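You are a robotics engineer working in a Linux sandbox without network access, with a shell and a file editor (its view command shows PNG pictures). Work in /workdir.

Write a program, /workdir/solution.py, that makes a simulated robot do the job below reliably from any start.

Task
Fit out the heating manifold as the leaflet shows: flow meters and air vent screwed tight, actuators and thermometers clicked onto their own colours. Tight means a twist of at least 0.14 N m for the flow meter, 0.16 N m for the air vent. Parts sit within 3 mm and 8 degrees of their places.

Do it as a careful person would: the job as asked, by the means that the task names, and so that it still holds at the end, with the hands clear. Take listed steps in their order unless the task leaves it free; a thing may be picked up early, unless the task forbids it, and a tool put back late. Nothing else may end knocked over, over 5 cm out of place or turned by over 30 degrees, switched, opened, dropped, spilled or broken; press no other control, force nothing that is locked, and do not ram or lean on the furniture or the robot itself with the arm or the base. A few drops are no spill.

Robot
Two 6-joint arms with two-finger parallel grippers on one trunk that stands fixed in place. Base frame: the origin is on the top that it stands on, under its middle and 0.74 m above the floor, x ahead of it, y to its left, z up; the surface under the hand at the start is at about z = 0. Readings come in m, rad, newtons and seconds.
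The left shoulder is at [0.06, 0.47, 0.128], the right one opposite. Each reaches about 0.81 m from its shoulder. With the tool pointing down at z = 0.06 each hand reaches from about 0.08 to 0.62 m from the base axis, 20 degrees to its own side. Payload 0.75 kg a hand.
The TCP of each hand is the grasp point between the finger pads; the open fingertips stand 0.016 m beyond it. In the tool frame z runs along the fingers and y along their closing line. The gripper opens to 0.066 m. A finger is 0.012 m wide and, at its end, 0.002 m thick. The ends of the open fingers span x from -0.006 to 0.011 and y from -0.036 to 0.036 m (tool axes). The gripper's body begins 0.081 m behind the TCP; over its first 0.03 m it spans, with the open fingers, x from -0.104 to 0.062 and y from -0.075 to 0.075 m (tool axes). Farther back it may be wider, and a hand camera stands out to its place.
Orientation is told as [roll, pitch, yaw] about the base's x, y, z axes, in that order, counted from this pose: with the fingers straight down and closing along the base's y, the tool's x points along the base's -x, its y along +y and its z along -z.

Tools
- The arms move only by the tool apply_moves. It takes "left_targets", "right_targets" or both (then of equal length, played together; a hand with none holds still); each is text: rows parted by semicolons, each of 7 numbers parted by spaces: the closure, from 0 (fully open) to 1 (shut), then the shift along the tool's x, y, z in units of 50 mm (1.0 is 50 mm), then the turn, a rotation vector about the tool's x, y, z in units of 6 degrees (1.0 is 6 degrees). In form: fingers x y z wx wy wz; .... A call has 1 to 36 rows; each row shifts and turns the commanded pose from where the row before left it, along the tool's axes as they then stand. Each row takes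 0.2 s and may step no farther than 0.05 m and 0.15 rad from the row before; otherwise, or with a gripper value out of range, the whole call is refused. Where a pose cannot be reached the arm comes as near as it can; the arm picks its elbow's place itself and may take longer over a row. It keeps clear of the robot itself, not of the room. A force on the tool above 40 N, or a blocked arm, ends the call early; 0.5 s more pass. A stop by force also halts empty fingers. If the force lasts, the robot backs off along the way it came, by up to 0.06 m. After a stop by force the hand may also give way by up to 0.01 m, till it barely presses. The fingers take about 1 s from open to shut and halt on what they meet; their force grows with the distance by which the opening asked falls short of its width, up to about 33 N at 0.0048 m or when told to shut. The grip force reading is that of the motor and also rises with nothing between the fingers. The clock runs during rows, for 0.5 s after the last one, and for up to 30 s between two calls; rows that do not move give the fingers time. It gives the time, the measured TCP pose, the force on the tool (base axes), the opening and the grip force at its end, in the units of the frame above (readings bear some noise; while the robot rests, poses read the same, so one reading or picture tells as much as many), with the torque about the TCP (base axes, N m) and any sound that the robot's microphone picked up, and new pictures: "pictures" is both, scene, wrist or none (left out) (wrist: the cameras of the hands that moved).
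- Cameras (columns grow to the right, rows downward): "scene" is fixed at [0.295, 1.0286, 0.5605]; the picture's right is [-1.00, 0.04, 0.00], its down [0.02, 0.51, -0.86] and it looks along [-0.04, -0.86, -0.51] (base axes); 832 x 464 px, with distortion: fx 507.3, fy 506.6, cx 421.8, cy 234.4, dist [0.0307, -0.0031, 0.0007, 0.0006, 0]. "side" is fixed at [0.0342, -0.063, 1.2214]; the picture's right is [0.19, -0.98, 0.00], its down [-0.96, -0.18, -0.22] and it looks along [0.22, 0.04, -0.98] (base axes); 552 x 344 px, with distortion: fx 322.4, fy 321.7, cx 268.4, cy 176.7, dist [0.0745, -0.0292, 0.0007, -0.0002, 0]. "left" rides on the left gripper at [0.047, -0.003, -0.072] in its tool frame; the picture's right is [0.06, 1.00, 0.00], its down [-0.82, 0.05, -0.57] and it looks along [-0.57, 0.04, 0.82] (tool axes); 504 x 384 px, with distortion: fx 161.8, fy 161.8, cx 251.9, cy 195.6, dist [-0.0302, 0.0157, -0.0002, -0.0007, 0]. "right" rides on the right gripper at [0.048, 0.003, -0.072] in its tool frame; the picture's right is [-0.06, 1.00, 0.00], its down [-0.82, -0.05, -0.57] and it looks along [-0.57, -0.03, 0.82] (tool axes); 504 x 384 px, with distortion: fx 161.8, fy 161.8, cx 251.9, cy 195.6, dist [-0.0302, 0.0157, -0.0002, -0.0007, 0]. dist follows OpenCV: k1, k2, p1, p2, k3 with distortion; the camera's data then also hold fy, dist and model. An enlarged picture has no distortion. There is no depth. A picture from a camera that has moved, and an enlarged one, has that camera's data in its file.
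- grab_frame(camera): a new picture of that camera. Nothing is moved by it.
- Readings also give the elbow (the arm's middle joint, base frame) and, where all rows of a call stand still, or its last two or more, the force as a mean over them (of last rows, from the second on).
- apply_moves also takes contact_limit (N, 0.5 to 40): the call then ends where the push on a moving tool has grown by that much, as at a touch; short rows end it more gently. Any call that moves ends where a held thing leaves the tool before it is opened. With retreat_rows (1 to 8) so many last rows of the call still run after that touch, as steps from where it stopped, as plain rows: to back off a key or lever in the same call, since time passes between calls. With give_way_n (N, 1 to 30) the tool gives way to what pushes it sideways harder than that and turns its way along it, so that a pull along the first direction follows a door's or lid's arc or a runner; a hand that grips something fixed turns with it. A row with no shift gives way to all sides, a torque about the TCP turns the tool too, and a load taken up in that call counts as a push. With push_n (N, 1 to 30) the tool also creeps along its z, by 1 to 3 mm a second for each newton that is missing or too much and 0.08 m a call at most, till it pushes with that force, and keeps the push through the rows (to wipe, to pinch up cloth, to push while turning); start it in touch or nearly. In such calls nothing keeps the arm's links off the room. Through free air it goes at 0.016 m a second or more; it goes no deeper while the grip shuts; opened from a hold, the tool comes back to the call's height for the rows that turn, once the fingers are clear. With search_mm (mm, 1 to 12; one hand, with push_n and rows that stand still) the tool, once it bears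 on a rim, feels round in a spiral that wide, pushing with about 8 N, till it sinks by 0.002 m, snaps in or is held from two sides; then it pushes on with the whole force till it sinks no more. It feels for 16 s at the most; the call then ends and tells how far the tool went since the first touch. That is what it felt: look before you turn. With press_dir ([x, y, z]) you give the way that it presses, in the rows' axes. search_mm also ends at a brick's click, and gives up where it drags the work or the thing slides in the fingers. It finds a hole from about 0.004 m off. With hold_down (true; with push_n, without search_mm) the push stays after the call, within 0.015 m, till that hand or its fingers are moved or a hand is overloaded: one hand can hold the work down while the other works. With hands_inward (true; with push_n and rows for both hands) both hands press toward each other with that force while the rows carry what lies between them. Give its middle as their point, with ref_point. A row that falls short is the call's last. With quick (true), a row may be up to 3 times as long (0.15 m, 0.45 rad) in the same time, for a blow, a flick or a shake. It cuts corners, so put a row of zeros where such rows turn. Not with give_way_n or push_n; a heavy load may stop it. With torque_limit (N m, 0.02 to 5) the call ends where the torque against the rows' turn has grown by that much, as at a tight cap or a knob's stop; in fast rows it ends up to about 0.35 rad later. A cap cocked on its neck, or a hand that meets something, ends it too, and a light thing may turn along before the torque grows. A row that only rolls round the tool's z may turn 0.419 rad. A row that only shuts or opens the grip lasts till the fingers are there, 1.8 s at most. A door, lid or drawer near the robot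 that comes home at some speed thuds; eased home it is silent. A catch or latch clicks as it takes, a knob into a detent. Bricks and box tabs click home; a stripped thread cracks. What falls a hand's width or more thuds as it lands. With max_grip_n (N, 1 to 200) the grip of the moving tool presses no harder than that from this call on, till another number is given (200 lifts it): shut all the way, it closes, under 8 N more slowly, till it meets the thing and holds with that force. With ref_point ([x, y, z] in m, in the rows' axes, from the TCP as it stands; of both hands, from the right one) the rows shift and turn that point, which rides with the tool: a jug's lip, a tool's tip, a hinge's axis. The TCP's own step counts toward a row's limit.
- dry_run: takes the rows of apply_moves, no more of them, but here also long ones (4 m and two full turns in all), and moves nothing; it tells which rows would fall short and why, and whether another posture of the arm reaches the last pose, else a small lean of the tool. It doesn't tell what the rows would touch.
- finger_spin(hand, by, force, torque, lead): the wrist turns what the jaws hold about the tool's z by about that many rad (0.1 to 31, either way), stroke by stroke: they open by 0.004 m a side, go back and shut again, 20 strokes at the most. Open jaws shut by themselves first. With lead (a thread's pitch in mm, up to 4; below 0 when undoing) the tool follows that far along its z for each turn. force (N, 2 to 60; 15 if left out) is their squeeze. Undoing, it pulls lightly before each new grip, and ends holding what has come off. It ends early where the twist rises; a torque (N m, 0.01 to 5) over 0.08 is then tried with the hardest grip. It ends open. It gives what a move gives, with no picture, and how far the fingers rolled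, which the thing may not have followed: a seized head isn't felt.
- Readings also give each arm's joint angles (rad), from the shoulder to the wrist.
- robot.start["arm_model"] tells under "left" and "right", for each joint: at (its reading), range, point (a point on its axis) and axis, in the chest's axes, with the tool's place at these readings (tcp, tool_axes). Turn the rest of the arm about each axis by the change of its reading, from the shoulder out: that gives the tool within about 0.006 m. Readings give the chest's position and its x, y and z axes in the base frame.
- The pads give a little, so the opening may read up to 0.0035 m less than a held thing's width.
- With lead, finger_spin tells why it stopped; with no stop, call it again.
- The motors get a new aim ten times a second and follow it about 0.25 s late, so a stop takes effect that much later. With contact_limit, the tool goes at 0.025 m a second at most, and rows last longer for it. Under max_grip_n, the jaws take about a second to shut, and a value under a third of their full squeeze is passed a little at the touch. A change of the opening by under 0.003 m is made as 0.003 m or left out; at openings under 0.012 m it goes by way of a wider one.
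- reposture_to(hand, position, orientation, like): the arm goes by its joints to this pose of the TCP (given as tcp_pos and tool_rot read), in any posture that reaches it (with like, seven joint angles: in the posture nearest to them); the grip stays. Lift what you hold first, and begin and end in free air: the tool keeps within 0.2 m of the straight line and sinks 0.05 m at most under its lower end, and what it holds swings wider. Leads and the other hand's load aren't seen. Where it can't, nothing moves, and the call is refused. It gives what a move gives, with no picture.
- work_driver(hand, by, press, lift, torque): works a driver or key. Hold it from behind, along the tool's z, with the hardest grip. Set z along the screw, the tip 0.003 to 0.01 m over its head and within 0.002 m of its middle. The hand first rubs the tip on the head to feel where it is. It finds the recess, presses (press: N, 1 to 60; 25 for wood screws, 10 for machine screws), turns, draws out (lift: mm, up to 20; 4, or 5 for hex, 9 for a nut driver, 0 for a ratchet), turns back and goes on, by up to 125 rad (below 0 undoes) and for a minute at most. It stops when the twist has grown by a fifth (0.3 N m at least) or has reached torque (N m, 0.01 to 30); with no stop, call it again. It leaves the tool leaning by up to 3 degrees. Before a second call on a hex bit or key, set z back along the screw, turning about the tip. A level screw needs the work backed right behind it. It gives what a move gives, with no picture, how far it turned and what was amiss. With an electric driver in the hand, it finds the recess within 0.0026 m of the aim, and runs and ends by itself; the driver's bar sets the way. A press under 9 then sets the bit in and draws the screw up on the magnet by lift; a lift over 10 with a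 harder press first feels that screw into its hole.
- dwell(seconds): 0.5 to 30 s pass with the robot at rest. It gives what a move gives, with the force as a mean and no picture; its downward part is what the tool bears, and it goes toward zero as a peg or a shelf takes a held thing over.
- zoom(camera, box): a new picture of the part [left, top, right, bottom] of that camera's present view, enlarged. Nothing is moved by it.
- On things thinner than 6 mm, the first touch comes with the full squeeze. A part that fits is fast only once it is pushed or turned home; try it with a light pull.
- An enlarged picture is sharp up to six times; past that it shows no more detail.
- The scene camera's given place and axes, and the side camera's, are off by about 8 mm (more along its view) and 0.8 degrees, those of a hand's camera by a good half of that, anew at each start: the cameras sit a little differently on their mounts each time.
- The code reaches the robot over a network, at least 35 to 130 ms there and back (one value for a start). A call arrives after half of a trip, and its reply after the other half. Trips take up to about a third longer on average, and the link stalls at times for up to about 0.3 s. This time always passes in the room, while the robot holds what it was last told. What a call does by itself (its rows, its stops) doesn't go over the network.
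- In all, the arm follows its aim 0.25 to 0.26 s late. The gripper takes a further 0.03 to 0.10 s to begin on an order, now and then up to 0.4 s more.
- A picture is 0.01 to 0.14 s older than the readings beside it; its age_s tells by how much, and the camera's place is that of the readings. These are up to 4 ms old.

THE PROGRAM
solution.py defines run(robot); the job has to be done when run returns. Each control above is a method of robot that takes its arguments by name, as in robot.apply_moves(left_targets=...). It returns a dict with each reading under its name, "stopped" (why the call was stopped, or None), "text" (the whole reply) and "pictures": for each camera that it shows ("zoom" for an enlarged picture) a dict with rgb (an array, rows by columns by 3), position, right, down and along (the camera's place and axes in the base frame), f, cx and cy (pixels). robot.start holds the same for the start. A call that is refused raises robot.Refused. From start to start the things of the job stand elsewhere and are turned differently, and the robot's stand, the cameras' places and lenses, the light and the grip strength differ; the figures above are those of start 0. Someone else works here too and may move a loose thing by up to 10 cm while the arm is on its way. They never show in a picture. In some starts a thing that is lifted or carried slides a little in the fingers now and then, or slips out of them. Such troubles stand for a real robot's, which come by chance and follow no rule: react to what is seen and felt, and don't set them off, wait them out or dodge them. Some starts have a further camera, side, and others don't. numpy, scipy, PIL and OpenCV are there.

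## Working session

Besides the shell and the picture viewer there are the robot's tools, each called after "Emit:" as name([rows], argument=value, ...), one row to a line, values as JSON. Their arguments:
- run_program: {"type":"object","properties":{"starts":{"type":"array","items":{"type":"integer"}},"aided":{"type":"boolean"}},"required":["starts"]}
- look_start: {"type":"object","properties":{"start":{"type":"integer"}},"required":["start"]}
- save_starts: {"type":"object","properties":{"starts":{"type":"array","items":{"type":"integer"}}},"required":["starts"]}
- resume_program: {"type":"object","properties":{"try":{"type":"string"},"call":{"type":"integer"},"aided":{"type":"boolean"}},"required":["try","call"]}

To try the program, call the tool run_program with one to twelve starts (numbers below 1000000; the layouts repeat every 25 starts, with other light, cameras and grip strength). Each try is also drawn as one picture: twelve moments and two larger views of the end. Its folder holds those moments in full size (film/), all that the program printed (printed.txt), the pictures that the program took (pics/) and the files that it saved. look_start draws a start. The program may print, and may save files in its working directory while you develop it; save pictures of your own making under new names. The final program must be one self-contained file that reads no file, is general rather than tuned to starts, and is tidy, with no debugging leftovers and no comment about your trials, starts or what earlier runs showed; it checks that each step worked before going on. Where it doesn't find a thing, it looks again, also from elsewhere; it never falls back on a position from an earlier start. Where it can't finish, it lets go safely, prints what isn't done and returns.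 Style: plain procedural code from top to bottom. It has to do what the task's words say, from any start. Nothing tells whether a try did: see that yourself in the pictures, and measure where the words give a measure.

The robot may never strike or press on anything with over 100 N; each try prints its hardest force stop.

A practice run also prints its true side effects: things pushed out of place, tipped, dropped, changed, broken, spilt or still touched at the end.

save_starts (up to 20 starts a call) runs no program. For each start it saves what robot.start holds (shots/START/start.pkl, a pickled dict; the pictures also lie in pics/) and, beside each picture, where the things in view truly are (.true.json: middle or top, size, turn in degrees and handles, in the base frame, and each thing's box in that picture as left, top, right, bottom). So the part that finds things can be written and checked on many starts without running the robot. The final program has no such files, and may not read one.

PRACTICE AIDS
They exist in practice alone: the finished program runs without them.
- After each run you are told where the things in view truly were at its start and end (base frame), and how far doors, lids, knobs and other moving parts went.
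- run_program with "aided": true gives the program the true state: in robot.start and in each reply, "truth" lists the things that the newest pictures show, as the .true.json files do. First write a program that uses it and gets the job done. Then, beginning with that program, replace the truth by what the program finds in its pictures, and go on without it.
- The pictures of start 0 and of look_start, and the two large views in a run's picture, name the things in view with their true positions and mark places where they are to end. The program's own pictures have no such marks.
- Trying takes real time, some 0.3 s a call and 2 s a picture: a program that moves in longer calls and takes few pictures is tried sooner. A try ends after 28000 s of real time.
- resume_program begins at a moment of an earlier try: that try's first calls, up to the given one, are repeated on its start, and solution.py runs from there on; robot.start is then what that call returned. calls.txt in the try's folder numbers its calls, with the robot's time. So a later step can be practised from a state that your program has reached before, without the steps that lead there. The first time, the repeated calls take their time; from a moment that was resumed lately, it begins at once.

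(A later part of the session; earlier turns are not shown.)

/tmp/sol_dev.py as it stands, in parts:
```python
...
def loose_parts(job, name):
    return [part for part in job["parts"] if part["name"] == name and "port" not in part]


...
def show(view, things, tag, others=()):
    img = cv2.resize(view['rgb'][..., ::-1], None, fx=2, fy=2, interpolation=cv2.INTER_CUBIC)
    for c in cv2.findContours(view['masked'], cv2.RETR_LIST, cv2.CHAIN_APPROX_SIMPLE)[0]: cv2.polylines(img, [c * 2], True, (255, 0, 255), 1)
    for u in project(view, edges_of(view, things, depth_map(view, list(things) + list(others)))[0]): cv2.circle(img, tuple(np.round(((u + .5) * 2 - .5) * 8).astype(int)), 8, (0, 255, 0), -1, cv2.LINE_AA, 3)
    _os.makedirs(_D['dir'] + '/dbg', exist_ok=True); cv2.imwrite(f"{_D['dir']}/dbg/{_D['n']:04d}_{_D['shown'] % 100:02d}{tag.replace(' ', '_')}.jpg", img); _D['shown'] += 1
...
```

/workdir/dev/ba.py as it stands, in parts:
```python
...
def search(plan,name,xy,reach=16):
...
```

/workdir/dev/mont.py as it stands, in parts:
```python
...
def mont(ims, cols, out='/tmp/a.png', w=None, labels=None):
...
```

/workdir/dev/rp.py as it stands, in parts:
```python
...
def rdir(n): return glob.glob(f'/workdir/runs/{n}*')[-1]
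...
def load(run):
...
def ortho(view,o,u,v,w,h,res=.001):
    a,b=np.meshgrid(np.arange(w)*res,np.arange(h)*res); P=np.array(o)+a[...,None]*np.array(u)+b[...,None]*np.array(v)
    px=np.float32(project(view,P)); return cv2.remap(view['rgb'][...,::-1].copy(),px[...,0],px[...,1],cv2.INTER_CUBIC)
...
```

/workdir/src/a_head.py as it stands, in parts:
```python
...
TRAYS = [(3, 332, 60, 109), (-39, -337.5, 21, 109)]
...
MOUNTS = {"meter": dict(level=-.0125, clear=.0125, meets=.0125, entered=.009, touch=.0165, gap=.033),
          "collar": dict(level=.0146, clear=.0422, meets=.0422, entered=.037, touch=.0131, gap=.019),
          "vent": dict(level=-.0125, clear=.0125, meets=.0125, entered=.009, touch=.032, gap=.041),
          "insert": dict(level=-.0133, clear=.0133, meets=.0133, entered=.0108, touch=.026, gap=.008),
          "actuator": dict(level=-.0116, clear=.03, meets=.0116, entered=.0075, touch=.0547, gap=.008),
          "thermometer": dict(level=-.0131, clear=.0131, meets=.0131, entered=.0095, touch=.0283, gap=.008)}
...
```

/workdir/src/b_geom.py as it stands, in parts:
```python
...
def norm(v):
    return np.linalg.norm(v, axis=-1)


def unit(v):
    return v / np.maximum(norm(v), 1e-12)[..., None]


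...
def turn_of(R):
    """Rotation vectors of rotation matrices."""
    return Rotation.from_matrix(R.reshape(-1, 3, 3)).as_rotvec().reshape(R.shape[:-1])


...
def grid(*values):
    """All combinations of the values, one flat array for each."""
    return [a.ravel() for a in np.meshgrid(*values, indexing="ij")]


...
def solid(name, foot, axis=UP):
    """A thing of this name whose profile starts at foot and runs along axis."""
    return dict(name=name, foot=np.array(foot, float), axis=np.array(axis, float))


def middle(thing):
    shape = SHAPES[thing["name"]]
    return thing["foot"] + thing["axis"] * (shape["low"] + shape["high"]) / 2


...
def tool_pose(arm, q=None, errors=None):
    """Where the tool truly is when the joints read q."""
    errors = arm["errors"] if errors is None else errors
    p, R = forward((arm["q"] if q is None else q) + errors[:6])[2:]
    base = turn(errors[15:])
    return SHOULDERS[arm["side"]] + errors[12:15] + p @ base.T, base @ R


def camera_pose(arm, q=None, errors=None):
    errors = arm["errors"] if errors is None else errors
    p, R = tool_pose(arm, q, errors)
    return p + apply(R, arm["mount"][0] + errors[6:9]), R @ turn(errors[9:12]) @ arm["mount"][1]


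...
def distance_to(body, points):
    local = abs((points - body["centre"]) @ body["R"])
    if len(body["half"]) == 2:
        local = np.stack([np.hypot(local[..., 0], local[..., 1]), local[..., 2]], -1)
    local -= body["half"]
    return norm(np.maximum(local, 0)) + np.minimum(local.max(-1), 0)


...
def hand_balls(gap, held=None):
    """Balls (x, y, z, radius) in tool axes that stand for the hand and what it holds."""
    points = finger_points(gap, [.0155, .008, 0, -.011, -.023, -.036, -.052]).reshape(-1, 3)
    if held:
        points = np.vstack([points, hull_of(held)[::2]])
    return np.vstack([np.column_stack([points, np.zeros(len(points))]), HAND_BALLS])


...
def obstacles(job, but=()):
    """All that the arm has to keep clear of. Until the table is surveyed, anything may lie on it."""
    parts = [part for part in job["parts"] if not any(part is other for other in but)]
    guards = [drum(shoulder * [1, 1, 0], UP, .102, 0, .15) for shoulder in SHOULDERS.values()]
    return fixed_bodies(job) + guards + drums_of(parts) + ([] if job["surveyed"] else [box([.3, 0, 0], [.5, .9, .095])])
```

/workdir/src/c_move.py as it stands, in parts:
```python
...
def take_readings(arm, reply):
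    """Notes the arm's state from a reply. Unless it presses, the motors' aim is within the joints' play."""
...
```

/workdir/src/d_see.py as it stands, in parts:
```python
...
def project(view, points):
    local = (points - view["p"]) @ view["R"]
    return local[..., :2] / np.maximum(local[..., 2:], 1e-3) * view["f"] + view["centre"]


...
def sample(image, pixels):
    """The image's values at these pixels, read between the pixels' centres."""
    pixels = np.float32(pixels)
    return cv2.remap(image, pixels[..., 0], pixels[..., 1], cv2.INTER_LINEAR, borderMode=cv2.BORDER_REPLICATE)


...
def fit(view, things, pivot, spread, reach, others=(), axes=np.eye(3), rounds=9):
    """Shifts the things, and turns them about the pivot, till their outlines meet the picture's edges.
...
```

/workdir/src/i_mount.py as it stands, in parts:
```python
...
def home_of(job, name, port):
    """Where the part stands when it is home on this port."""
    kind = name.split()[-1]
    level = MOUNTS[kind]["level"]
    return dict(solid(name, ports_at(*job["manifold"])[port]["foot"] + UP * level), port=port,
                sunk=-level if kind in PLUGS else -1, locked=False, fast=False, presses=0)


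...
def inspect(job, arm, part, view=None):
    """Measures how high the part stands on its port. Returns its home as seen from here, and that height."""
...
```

```bash
cd /workdir && cat > /tmp/t.py <<'E'
r=rdir('030_start6'); r4=rdir('030_start4')
fs=glob.glob(r+'/dbg/0774*home*')+glob.glob(r+'/dbg/0791*inspect*')+glob.glob(r+'/dbg/0794*inspect*')+glob.glob(r+'/dbg/0796*inspect*')
job=pickle.load(open(r4+'/job_265.pkl','rb'))
for p in loose_parts(job,'flow meter'): print(middle(p)*1000,p['axis'],p['trust'])
print(job['manifold'][0]*1000,turn_of(job['manifold'][1]))
for p in job['parts']:
    if norm(middle(p)-[.267,.339,0])<.12: print(p['name'],middle(p)*1000,p['axis'])
import re
ns=[int(l[1:l.index(']')]) for l in open(r4+'/out.txt') if re.search(r'found flow meter.*\[ *26\d.* 3[34]\d',l)]; print(ns)
fs+=glob.glob(r4+'/dbg/%04d*'%ns[0])+[sorted(glob.glob(r4+'/film/*'))[0]]
mont(fs,3,w=640)
E
./rx /tmp/t.py
```

```text
[269.54 339.01  10.8 ] [-0.07  0.99 -0.12] 1.0862329292771447
[328.83   3.14  92.45] [0. 0. 0.]
collar [262.19 442.59   6.45] [-0.    0.01  1.  ]
flow meter [269.54 339.01  10.8 ] [-0.07  0.99 -0.12]
collar [203.9  272.88   6.64] [ 0.02 -0.04  1.  ]
[53]
```

View /tmp/a.png

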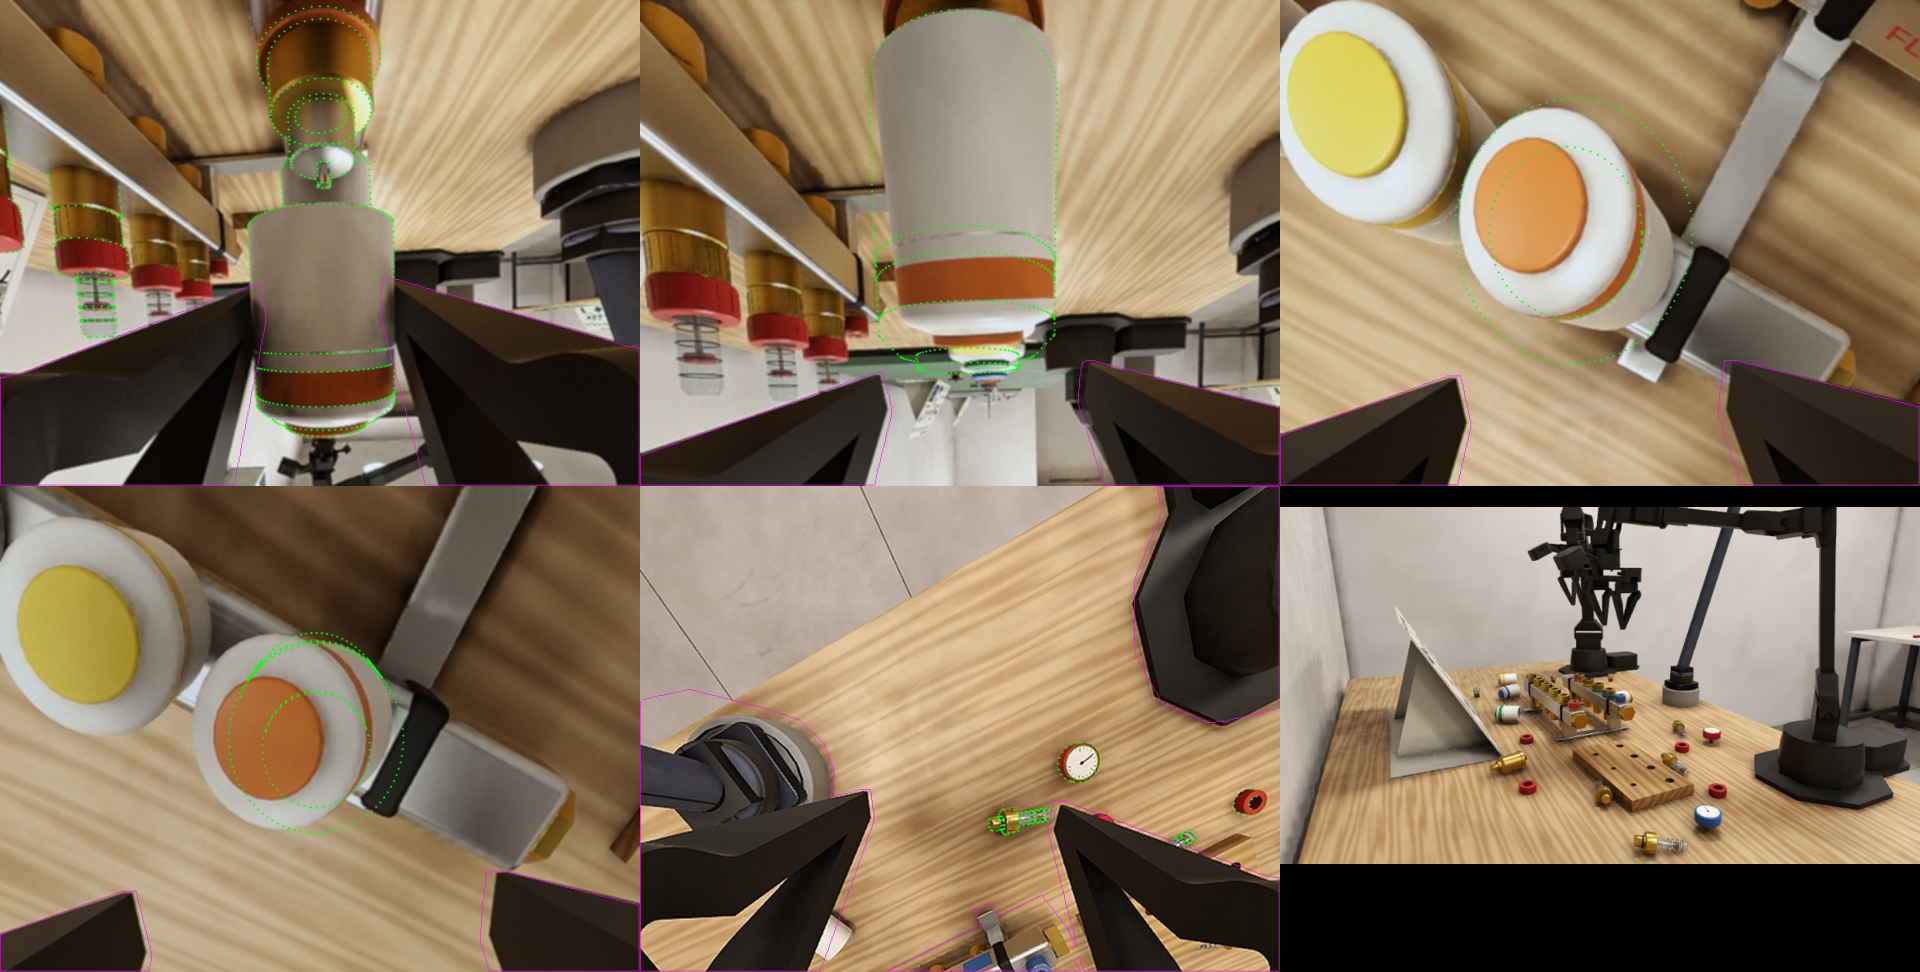

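```bash
cd /workdir && cat > /tmp/t.py <<'E'
calls,views,view=load('030_start4'); job=pickle.load(open(rdir('030_start4')+'/job_265.pkl','rb'))
c=np.array([.27,.339,.01]); out=[]
for n,v in views.items():
    u=project(v,c); d=(c-v['p'])@v['R'][:,2]
    if d>0 and (u>30).all() and (u<[474,354]).all(): out.append((v['f']/d*unit(v['p']-c)[2]**2,n))
out.sort(reverse=True); print(out[:6]); ims=[]
for _,n in out[:3]:
    arm,v=view(n); im=ortho(v,[.42,.47,.021],[0,-1,0],[-1,0,0],540,440,.0005)
    p,R=job['first seen']; x,y,a,b=np.array(TRAYS[0])/1000
    P=np.array([p+R@[x+i*a,y+j*b,0] for i,j in((1,1),(1,-1),(-1,-1),(-1,1))])
    cv2.polylines(im,[np.int32(np.column_stack([.47-P[:,1],.42-P[:,0]])/.0005)],True,(0,255,0),1); ims.append(im)
cv2.imwrite('/tmp/a.png',np.hstack(ims))
E
./rx /tmp/t.py
```

```text
[(np.float64(779.1804214264221), 65), (np.float64(515.810615591222), 55), (np.float64(497.1727045489547), 59), (np.float64(417.5267645024211), 57), (np.float64(356.0047104017445), 53), (np.float64(280.13019357898384), 69)]
```

View /tmp/a.png

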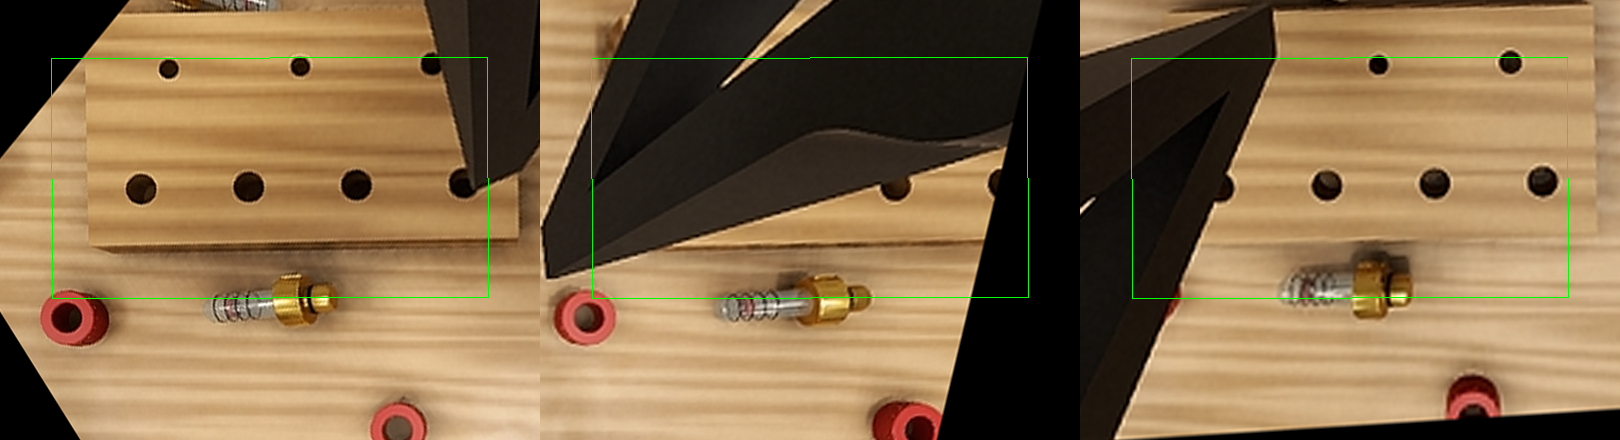

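```bash
cd /workdir && cat > /tmp/t.py <<'E'
rows=[]
for run in ['028_start0','028_start1']+['030_start%d'%k for k in range(2,8)]:
    calls,views,view=load(run); job=pickle.load(open(sorted(glob.glob(rdir(run)+'/job_*.pkl'),key=lambda f:int(f.split('_')[-1][:-4]))[0],'rb'))
    p,R=job['first seen']; ims=[]; print(run,p*1000,np.degrees(turn_of(R)[2]))
    for x,y,a,b in np.array(TRAYS)/1000:
        c=p*[1,1,0]+R@[x,y,.021]; out=[]
        P=np.array([c+R@[i*a,j*b,0] for i,j in((1,1),(1,-1),(-1,-1),(-1,1))])
        for n,v in views.items():
            if n>130: continue
            u=project(v,P); d=(c-v['p'])@v['R'][:,2]
            if d>0 and (u>0).all() and (u<[504,384]).all():
                arm,vv=view(n); G=c+np.column_stack(grid(np.linspace(-a,a,5),np.linspace(-b,b,9),[0]))@R.T
                free=(sample(vv['masked'],project(vv,G)[None])==0).mean()
                out.append((v['f']/d*unit(v['p']-c)[2]**2*free**4,n))
        out.sort(reverse=True)
        if not out: ims.append(np.zeros((220,320,3),np.uint8)); continue
        arm,v=view(out[0][1]); im=ortho(v,c+R@[.11,.16,0],-R[:,1],-R[:,0],320,220,.001)
        cv2.rectangle(im,(160-int(b*1000),110-int(a*1000)),(160+int(b*1000),110+int(a*1000)),(0,255,0),1); cv2.putText(im,run[4:],(2,12),0,.45,(255,0,0)); ims.append(im)
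    rows.append(np.hstack(ims))
cv2.imwrite('/tmp/a.png',np.vstack([np.hstack(rows[i:i+2]) for i in range(0,8,2)]))
E
./rx /tmp/t.py
```

```text
028_start0 [326.88 103.57  93.07] -0.015997306099221474
028_start1 [320.3  -97.84  91.81] 0.058932342028586396
030_start2 [327.73 -47.49  92.72] -0.13475628391764877
030_start3 [ 282.78 -146.75   92.74] 0.4290727303753288
030_start4 [328.83   3.14  92.45] 0.14381083742912293
030_start5 [223.18   3.1   91.95] 0.4179373224979301
030_start6 [274.55 -97.3   92.03] 0.8340291449285763
030_start7 [328.51   2.23  92.29] 0.32758269617715424
```

View /tmp/a.png

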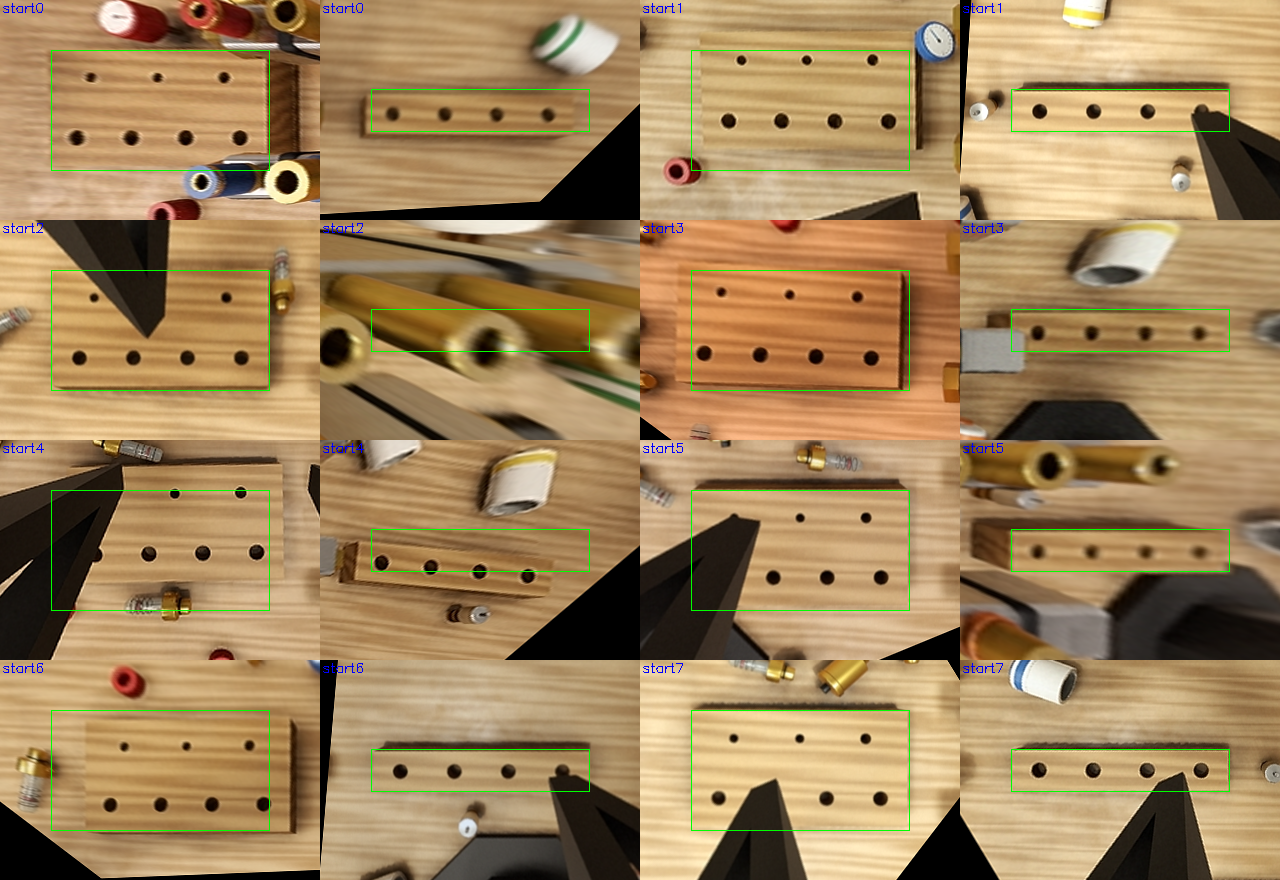

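```bash
cd /workdir && cat > /tmp/t.py <<'E'
calls,views,view=load('030_start6'); job=pickle.load(open(rdir('030_start6')+'/job_765.pkl','rb'))
arm,v=view(774); arm['aim']=None; arm['clicks']=0
B=hand_balls(.039)
for n in range(775,789):
    r=calls[n][2]; take_readings(arm,r); p,R=tool_pose(arm); P=p+B[:,:3]@R.T
    bodies=obstacles(job,[x for x in job['parts'] if x['name']=='orange actuator'])
    d=np.array([distance_to(b,P)-B[:,3] for b in bodies]); i,j=np.unravel_index(d.argmin(),d.shape)
    print(n,p*1000,np.round(arm['q'],3).tolist(),'F',r['right_contact_force'],'M',r['right_moment'],'near %.1f'%(d.min()*1000),np.round(bodies[i]['centre']*1000),B[j]*1000)
print(camera_pose(arm)[0]*1000, R)
print(calls[779][1])
E
./rx /tmp/t.py
```

```text
775 [ 222.42 -188.25  131.67] [0.538, -0.297, 2.606, 1.629, 0.831, -2.093] F [2.8, -1.3, 2.7] M [0.06, 0.04, 0.24] near 14.2 [ 221. -181.   92.] [ 8.  19.5 15.5  0. ]
776 [ 219.82 -187.62  135.17] [0.54, -0.308, 2.609, 1.636, 0.841, -2.101] F [4.8, 5.1, -3.0] M [-0.17, -0.07, -0.17] near 18.6 [ 221. -181.   92.] [ 8.  19.5 15.5  0. ]
777 [ 221.13 -190.61  122.92] [0.529, -0.273, 2.619, 1.644, 0.84, -2.128] F [-0.3, -0.1, 3.8] M [0.06, -0.05, 0.23] near 10.1 [ 221. -181.   92.] [ 8.  19.5 15.5  0. ]
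778 [ 219.86 -188.29  127.43] [0.54, -0.286, 2.621, 1.663, 0.836, -2.145] F [1.9, -0.6, -5.3] M [0.01, 0.0, 0.24] near 13.0 [ 221. -181.   92.] [ 8.  19.5 15.5  0. ]
779 [ 219.73 -187.03  123.  ] [0.547, -0.269, 2.619, 1.666, 0.83, -2.139] F [-4.6, -4.6, 4.8] M [-0.12, -0.05, 0.02] near 10.3 [ 221. -181.   92.] [  8.  -19.5  15.5   0. ]
780 [ 219.5  -184.68  120.06] [0.554, -0.251, 2.618, 1.685, 0.831, -2.161] F [-6.0, -4.9, 7.2] M [-0.33, -0.13, -0.12] near 9.9 [ 221. -181.   92.] [  8.  -19.5  15.5   0. ]
781 [ 219.85 -183.57  118.06] [0.553, -0.236, 2.618, 1.702, 0.839, -2.179] F [-5.2, -3.2, 9.4] M [-0.35, 0.01, -0.17] near 10.2 [ 221. -181.   92.] [  9.21 -20.23   8.     0.  ]
782 [ 219.94 -183.05  117.29] [0.554, -0.231, 2.618, 1.707, 0.838, -2.189] F [-3.0, -1.2, 9.5] M [-0.4, -0.03, -0.15] near 10.2 [ 221. -181.   92.] [  9.21 -20.23   8.     0.  ]
783 [ 220.05 -183.09  117.01] [0.554, -0.23, 2.62, 1.713, 0.839, -2.196] F [-0.5, 1.2, 9.3] M [-0.14, 0.06, 0.02] near 10.3 [ 221. -181.   92.] [  9.21 -20.23   8.     0.  ]
784 [ 219.77 -183.33  115.97] [0.556, -0.229, 2.622, 1.714, 0.835, -2.202] F [-1.8, 6.5, 5.6] M [0.03, -0.16, -0.23] near 10.1 [ 221. -181.   92.] [  9.21 -20.23   8.     0.  ]
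785 [ 220.47 -182.79  115.02] [0.561, -0.228, 2.627, 1.738, 0.825, -2.207] F [-2.7, -11.5, 20.3] M [0.09, 0.04, 0.28] near 10.8 [ 221. -181.   92.] [  9.21 -20.23   8.     0.  ]
786 [ 220.36 -182.79  114.83] [0.561, -0.227, 2.628, 1.74, 0.825, -2.218] F [-3.0, -8.4, 28.5] M [0.16, 0.02, 0.17] near 10.6 [ 221. -181.   85.] [ 8.  19.5 15.5  0. ]
787 [ 219.97 -182.72  113.71] [0.565, -0.226, 2.63, 1.743, 0.82, -2.227] F [-5.5, -7.3, 33.1] M [0.33, 0.11, 0.0] near 9.9 [ 221. -181.   85.] [ 8.  19.5 15.5  0. ]
788 [ 219.78 -182.58  113.99] [0.565, -0.226, 2.631, 1.747, 0.822, -2.226] F [4.1, 2.2, -2.3] M [0.13, -0.07, 0.12] near 10.0 [ 221. -181.   85.] [  8.  -19.5  15.5   0. ]
[ 217.07 -267.45  109.74] [[ 0.01 -1.    0.01]
 [-0.49  0.    0.87]
 [-0.87 -0.02 -0.49]]
{'right_targets': '1.00000 0.05228 -0.00458 0.02120 -0.03050 0.06894 0.06643; 1.00000 0.05221 -0.00461 0.02123 -0.03055 0.06888 0.06646; 1.00000 0.05215 -0.00464 0.02126 -0.03059 0.06883 0.06649; 1.00000 0.05208 -0.00467 0.02129 -0.03064 0.06877 0.06652; 1.00000 0.00000 0.00000 0.00000 0.00000 0.00000 0.00000; 1.00000 0.00000 0.00000 0.00000 0.00000 0.00000 0.00000'}
```

```bash
cd /workdir && cat > /tmp/t.py <<'E'
calls,views,view=load('030_start6'); job=pickle.load(open(rdir('030_start6')+'/job_791.pkl','rb'))
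home=home_of(job,'orange actuator',7); print(home['foot']*1000)
for n in (791,794,796):
    arm,v=view(n); best=None
    for dy,t,h in zip(*grid([0,.003,.006],[0,.1,.2],[0,.005,.01])):
        s=solid('orange actuator',home['foot']+[0,dy,h],[0,np.sin(t),np.cos(t)]); f=dict(things=[s])
        for r in (.003,.001): f=fit(v,f['things'],middle(s),[.003]*3+[.1]*3,r,rounds=5)
        if not best or f['quality']>best['quality']: best=f
    s=best['things'][0]; print(n,best['quality'],(s['foot']-home['foot'])*1000,np.degrees(s['axis'][:2])); show(v,[s],'z')
arm,v=view(774); cv2.imwrite('/tmp/rp/dbg/0774_z.jpg',cv2.resize(v['rgb'][:200,120:386,::-1],None,fx=4,fy=4,interpolation=cv2.INTER_CUBIC))
dbg('079[146]*z.jpg 0774_z.jpg',2,700)
E
./rx /tmp/t.py
```

```text
[ 220.75 -180.59   80.43]
791 0.67234915 [-0.32  0.36  6.63] [-0.54 14.75]
794 0.74305415 [-1.06 -0.8   6.51] [-0.63 14.7 ]
796 0.685993 [-0.88 -1.03  6.11] [-0.72 14.53]
```

View /tmp/a.png

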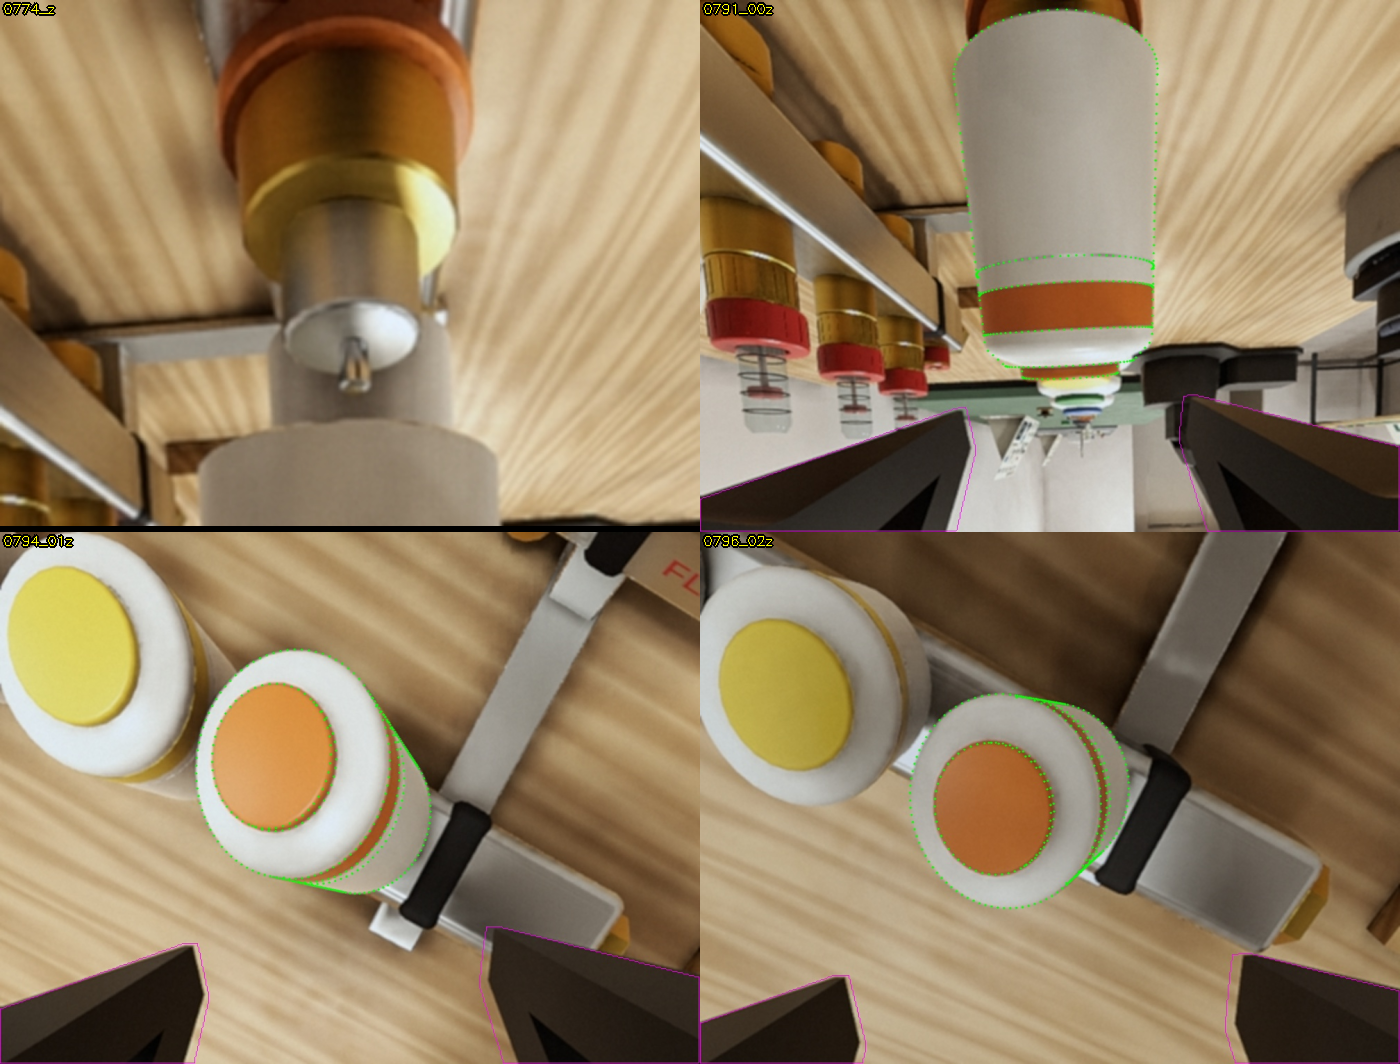

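```bash
cd /workdir && X="saved|settle|found" ; export X; ./lg 030_start7 755 790 150 | grep -v "again.*0.000 \[0" | head -24; echo; ./lg 030_start6 404 424 150 | head -14; echo; ./lg 030_start5 538 547 150; echo; ./lg 030_start7 349 354 150;  ./lg 030_start7 674 682 150
```

```text
[755] push 21 0 1.0,0.6,1.6 t0.1 Fz20
[756] > apply_moves {} heard: snap
[756] push 26 0 0.6,-0.1,0.7 t0.2 Fz27
[759] home 0.759 197 0.783 [-0.62 -0.24 0.01 -1.35 -0.53 -2.04]
[759] inspect yellow actuator 0.715 323 [0.06 0.2 0.12] [-0.24 -0.13] 0.755
[759] ===== orange actuator 7 t 1407.600 
[759] plan orange actuator [-9. 2.04] mount [2. 2.] pick [1.51 2. ]
[759] -> 2.045 right [91.5 -259.09 18.98] direct 0.039 [-17.05 0. 22. ] 60.000
[761] again orange actuator 1.121 [0.8 262. 0.59 0.38 0.71] [0.14 0.33 0.36]
[764] gripped 37.000 27.400 [-17.06 0.98 21.79] [0.87 0. -0.5 ] [-17.05 0. 22. ]
[765] > apply_moves {} stopped in row 6 (right hand): the held thing left the tool
[765] ===== orange actuator 7 t 1419.300 the part is not in the fingers as it should be
[769] ===== orange actuator 7 t 1427.300 
[769] plan orange actuator [-9. 2.06] mount [2. 2.] pick [1.64 2. ]
[769] -> 2.056 right [85.42 -237.05 19.17] direct 0.039 [-17.05 0. 22. ] 60.000
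[771] again orange actuator 1.129 [0.79 260. 0.62 0.45 0.73] [0.38 0.37 0.27]
[774] gripped 37.800 26.500 [-16.56 0.98 21.6 ] [0.86 -0.01 -0.5 ] [-17.05 0. 22. ]
[777] held 0.714 0.823 383 [-0.78 0.18 -0.09] [-0.05 -0.17 -0.08]
[777] home 0.750 261 0.757 [-0.71 0.1 -0.01 -0.8 -0.06 -2.68]
[783] above -0.5,-0.0,12.6 t0.3 Fz1
[784] push 2 0 0.9,0.2,11.3 t0.3 Fz5
[785] push 4 0 0.3,-0.7,5.8 t0.5 Fz3
[786] push 8 2 0.3,0.0,1.0 t0.3 Fz9
[787] push 8 2 0.5,0.1,1.0 t0.1 Fz11

[404] held 0.956 0.956 112 [-0.06 0.21 0.38] [-0.59 -0.74 0.34]
[404] home 0.760 416 0.786 [-0.67 -0.96 0.01 -0.11 -2.1 -2.9 ]
[411] above 0.4,0.3,45.5 t0.2 Fz3
[412] push 2 0 -0.6,0.7,38.0 t0.6 Fz-0
[413] push 2 0 -0.3,0.3,31.5 t0.7 Fz4
[414] push 4 0 -0.4,0.3,0.4 t1.7 Fz3
[416] ===== collar 2 t 807.000 a straight move is out of reach
[421] home 0.520 612 0.572 [-0.3 -1. -0.01 2.83 -1.95 -3.11]
[421] inspect collar 0.802 111 [-0.23 0.53 -0.23] [-0.44 -0.53] 0.833
[421] ===== collar 3 t 818.500 
[421] plan collar [1.3 -9. ] mount [1.28 1.9 ] pick [1.61 -1. ]
[421] -> 1.629 left [575.3 296.64 6.32] staging 0.028 [2. 0. 20.5] 0.000

[542] push 6 0 3.1,0.1,6.9 t0.3 Fz16
[543] push 14 0 3.1,0.1,6.8 t0.3 Fz24
[544] push 21 0 3.0,0.0,6.8 t0.2 Fz30
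[545] > apply_moves {} stopped in row 3 (left hand): the force on the tool passed its limit at 40 N (the readings are from after the stop)
[545] push 26 0 3.3,0.3,7.0 t0.2 Fz2

[350] home 0.603 609 0.707 [-0.05 -0.17 0.12 -1.33 -0.68 -2.99]
[350] inspect collar 0.820 146 [-0.27 0.48 0.01] [-0.32 0.61] 0.836
[350] ===== collar 1 t 644.800 
[350] plan collar [2.17 -9. 2.2 -9. 2.22 -9. ] mount [1.9 1.87] pick [1.55 -1. 1.61 -1. 1.59 -1. ]
[350] -> 2.224 left [598.87 389.79 6.03] direct 0.028 [0.76 0. 20.42] 7.500
[352] again collar -0.629 [0.04 93. -0.98 0. 0.78] [-2.82 -0.4 -0.1 ]
[352] ===== collar 1 t 652.800 the part is not seen where it was
[353] ===== collar 1 t 655.700 
[353] plan collar [2.17 -9. 2.2 -9. 2.36 -9. ] mount [1.9 1.87] pick [1.55 -1. 1.61 -1. 1.72 -1. ]
[353] -> 2.355 left [576.28 339.99 8.09] direct 0.028 [0.76 0. 20.42] 7.500
[675] home 0.747 688 0.764 [-0.99 -0.08 -0.01 0.91 2.74 -4.93]
[675] inspect green actuator 0.726 310 [0.13 0.13 0.09] [-0.17 -0.1 ] 0.783
[675] ===== yellow actuator 6 t 1255.200 
[675] plan yellow actuator [-9. 2.86] mount [2. 2.] pick [-1. 2.]
[675] -> 2.856 right [523.6 -386.21 19.47] direct 0.039 [-18.7 0. 37.97] 37.500
[677] again red thermometer -0.906 [0. 0. 0.16 0.19 0.78] [0. 0. 0.]
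[677] again blue thermometer -1.000 [0. 0. 0. 0. 0.] [0. 0. 0.]
[677] again orange actuator 0.203 [0.57 28. -0.19 0.08 -0.09] [0.8 2.16 0.69]
[677] again yellow actuator 0.749 [0.7 286. 0.13 0.19 0.64] [-0.64 0.77 1.4 ]
[677] again collar -1.000 [0. 0. 0. 0. 0.] [0. 0. 0.]
[677] again air vent -0.122 [0.68 14. -0.73 0. 0.13] [-1.76 0.18 0.72]
[677] ===== yellow actuator 6 t 1265.000 the part is not seen where it was
[678] ===== yellow actuator 6 t 1267.900 
[678] plan yellow actuator [-9.4 2.51] mount [2. 2.] pick [-1. 2.]
[678] -> 2.507 right [522.96 -385.44 20.87] direct 0.039 [-18.7 0. 31.97] 37.500
[680] again red thermometer -0.971 [0. 0. 0.05 0.09 0.8 ] [0. 0. 0.]
[680] again blue thermometer -1.000 [0. 0. 0. 0. 0.] [0. 0. 0.]
[680] again orange actuator -0.091 [0.67 13. -0.22 -0.5 0.39] [0.23 2.16 0.94]
[680] again yellow actuator 0.829 [0.72 292. 0.22 0.25 0.66] [-0.1 0.26 -0.05]
[680] again collar -1.000 [0. 0. 0. 0. 0.] [0. 0. 0.]
[680] again air vent -1.480 [0. 0. -0.8 0. 0.26] [0. 0. 0.]
```

```bash
cd /workdir && X="saved|found|again" ./lg 030_start5 518 566 140 | grep -v settle | head -50; cat > /tmp/t.py <<'E'
dbg('053[0-9]*inspect.jpg 054[0-9]*inspect.jpg',3,600,run='030_start5')
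E
./rx /tmp/t.py
```

```text
[519] above -0.2,0.5,15.5 t0.2 Fz3
[520] push 2 0 -0.7,-0.6,12.6 t0.1 Fz3
[521] push 2 0 -0.4,-0.1,10.0 t0.2 Fz7
[522] push 2 0 -0.2,-0.1,9.0 t0.2 Fz8
[523] push 8 2 0.6,0.2,5.1 t0.3 Fz10
[524] push 8 2 0.8,0.4,3.3 t0.3 Fz15
[525] push 8 2 0.8,0.5,3.2 t0.3 Fz14
[526] push 15 0 0.6,-0.0,1.6 t0.2 Fz18
[527] push 15 0 0.6,-0.0,1.6 t0.2 Fz17
[528] push 22 0 0.5,-0.4,-1.7 t0.2 Fz21
[529] push 22 0 0.5,-0.4,-1.7 t0.2 Fz20
[533] home 0.599 388 0.688 [0. 1.2 0.07 0.22 0.84 -8.44]
[533] inspect valve insert 0.769 144 [0.11 -0.52 1.46] [-0.03 -0.67] 0.832
[533] ===== valve insert 5 t 996.300 
[537] home 0.678 265 0.761 [-0.15 0.36 0.01 0.77 0.32 6.95]
[537] inspect valve insert 0.655 106 [0.23 -0.56 -0.35] [1. -0.03] 0.723
[542] push 6 0 3.1,0.1,6.9 t0.3 Fz16
[543] push 14 0 3.1,0.1,6.8 t0.3 Fz24
[544] push 21 0 3.0,0.0,6.8 t0.2 Fz30
[545] > apply_moves {} stopped in row 3 (left hand): the force on the tool passed its limit at 40 N (the readings are from after the stop)
[545] push 26 0 3.3,0.3,7.0 t0.2 Fz2
[548] home 0.656 272 0.752 [-0.08 0.49 0.02 0.35 0.37 6.1 ]
[548] inspect valve insert 0.688 121 [0.1 -0.32 0.58] [0.83 0.24] 0.742
[548] ===== valve insert 6 t 1017.900 
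[548] plan valve insert [-9. 2.41 1.86 2.42] mount [1.69 1.69] pick [-1. 2. 1.43 2. ]
[548] -> 2.422 right [66.41 -202.56 15.57] direct 0.019 [2. 0. 34.] 0.000
[557] gripped 17.400 33.000 [0.34 0.9 31.7 ] [0.01 -0. -1. ] [2. 0. 34.]
[560] held 0.754 0.836 207 [0.72 0.18 -1.6 ] [-0.24 0.87 -0. ]
[560] home 0.564 390 0.726 [-0.2 1.11 -0.06 -1.95 0.72 -9.04]
[565] above -0.7,-0.0,15.6 t0.3 Fz-3
[566] push 2 0 0.4,0.8,14.5 t0.2 Fz2
```

View /tmp/a.png

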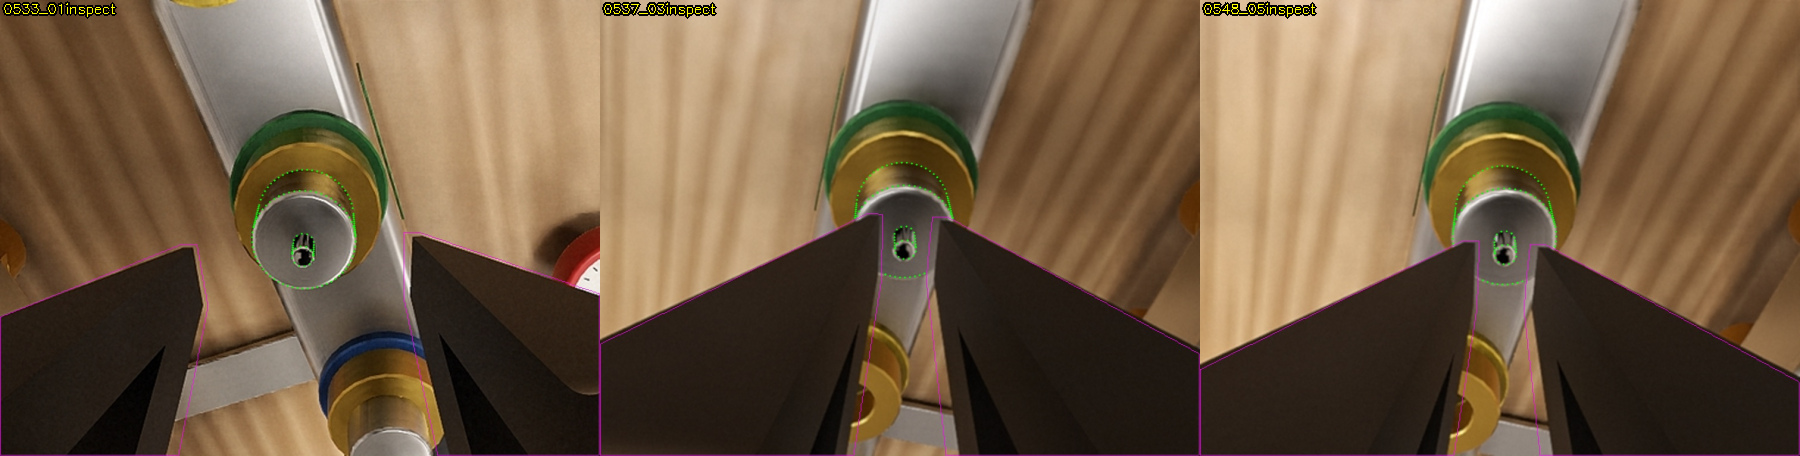

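```bash
cd /workdir && cat > /tmp/t.py <<'E'
import re,collections
M=MOUNTS; out=collections.defaultdict(list); taps=collections.defaultdict(list)
for d in sorted(glob.glob('runs/028*')+glob.glob('runs/030*')):
    kind=None; ab=None; cnt=0
    for l in open(d+'/out.txt'):
        m=re.match(r'\[\d+\] ===== (.*) (\d+) t ',l)
        if m: kind=m[1].split()[-1]; ab=None; cnt=0
        m=re.search(r'above (\S+)',l)
        if m: ab=np.array(m[1].split(','),float); cnt+=1
        m=re.search(r'push \d+ \d (\S+)',l)
        if m and ab is not None:
            v=np.array(m[1].split(','),float)
            if v[2]<M[kind]['entered']*1000: out[kind].append(norm(v[:2])); taps[kind].append(cnt); ab=None
for k,v in out.items(): print(k,len(v),np.percentile(v,[50,90]),np.sort(v)[-4:],np.bincount(taps[k]))
E
./rx /tmp/t.py
```

```text
meter 35 [0.5 0.9] [0.92 1.03 1.08 1.1 ] [ 0 33  2]
collar 32 [0.56 0.85] [0.85 0.86 0.94 1.53] [ 0 31  1]
vent 8 [0.68 0.85] [0.72 0.73 0.82 0.92] [0 8]
insert 32 [0.62 0.92] [0.92 0.92 1.06 1.25] [ 0 28  4]
actuator 31 [0.86 1.65] [1.65 1.97 2.42 5.64] [ 0 19  6  3  2  1]
thermometer 12 [0.39 1.48] [0.81 0.82 1.55 1.94] [ 0 11  1]
```

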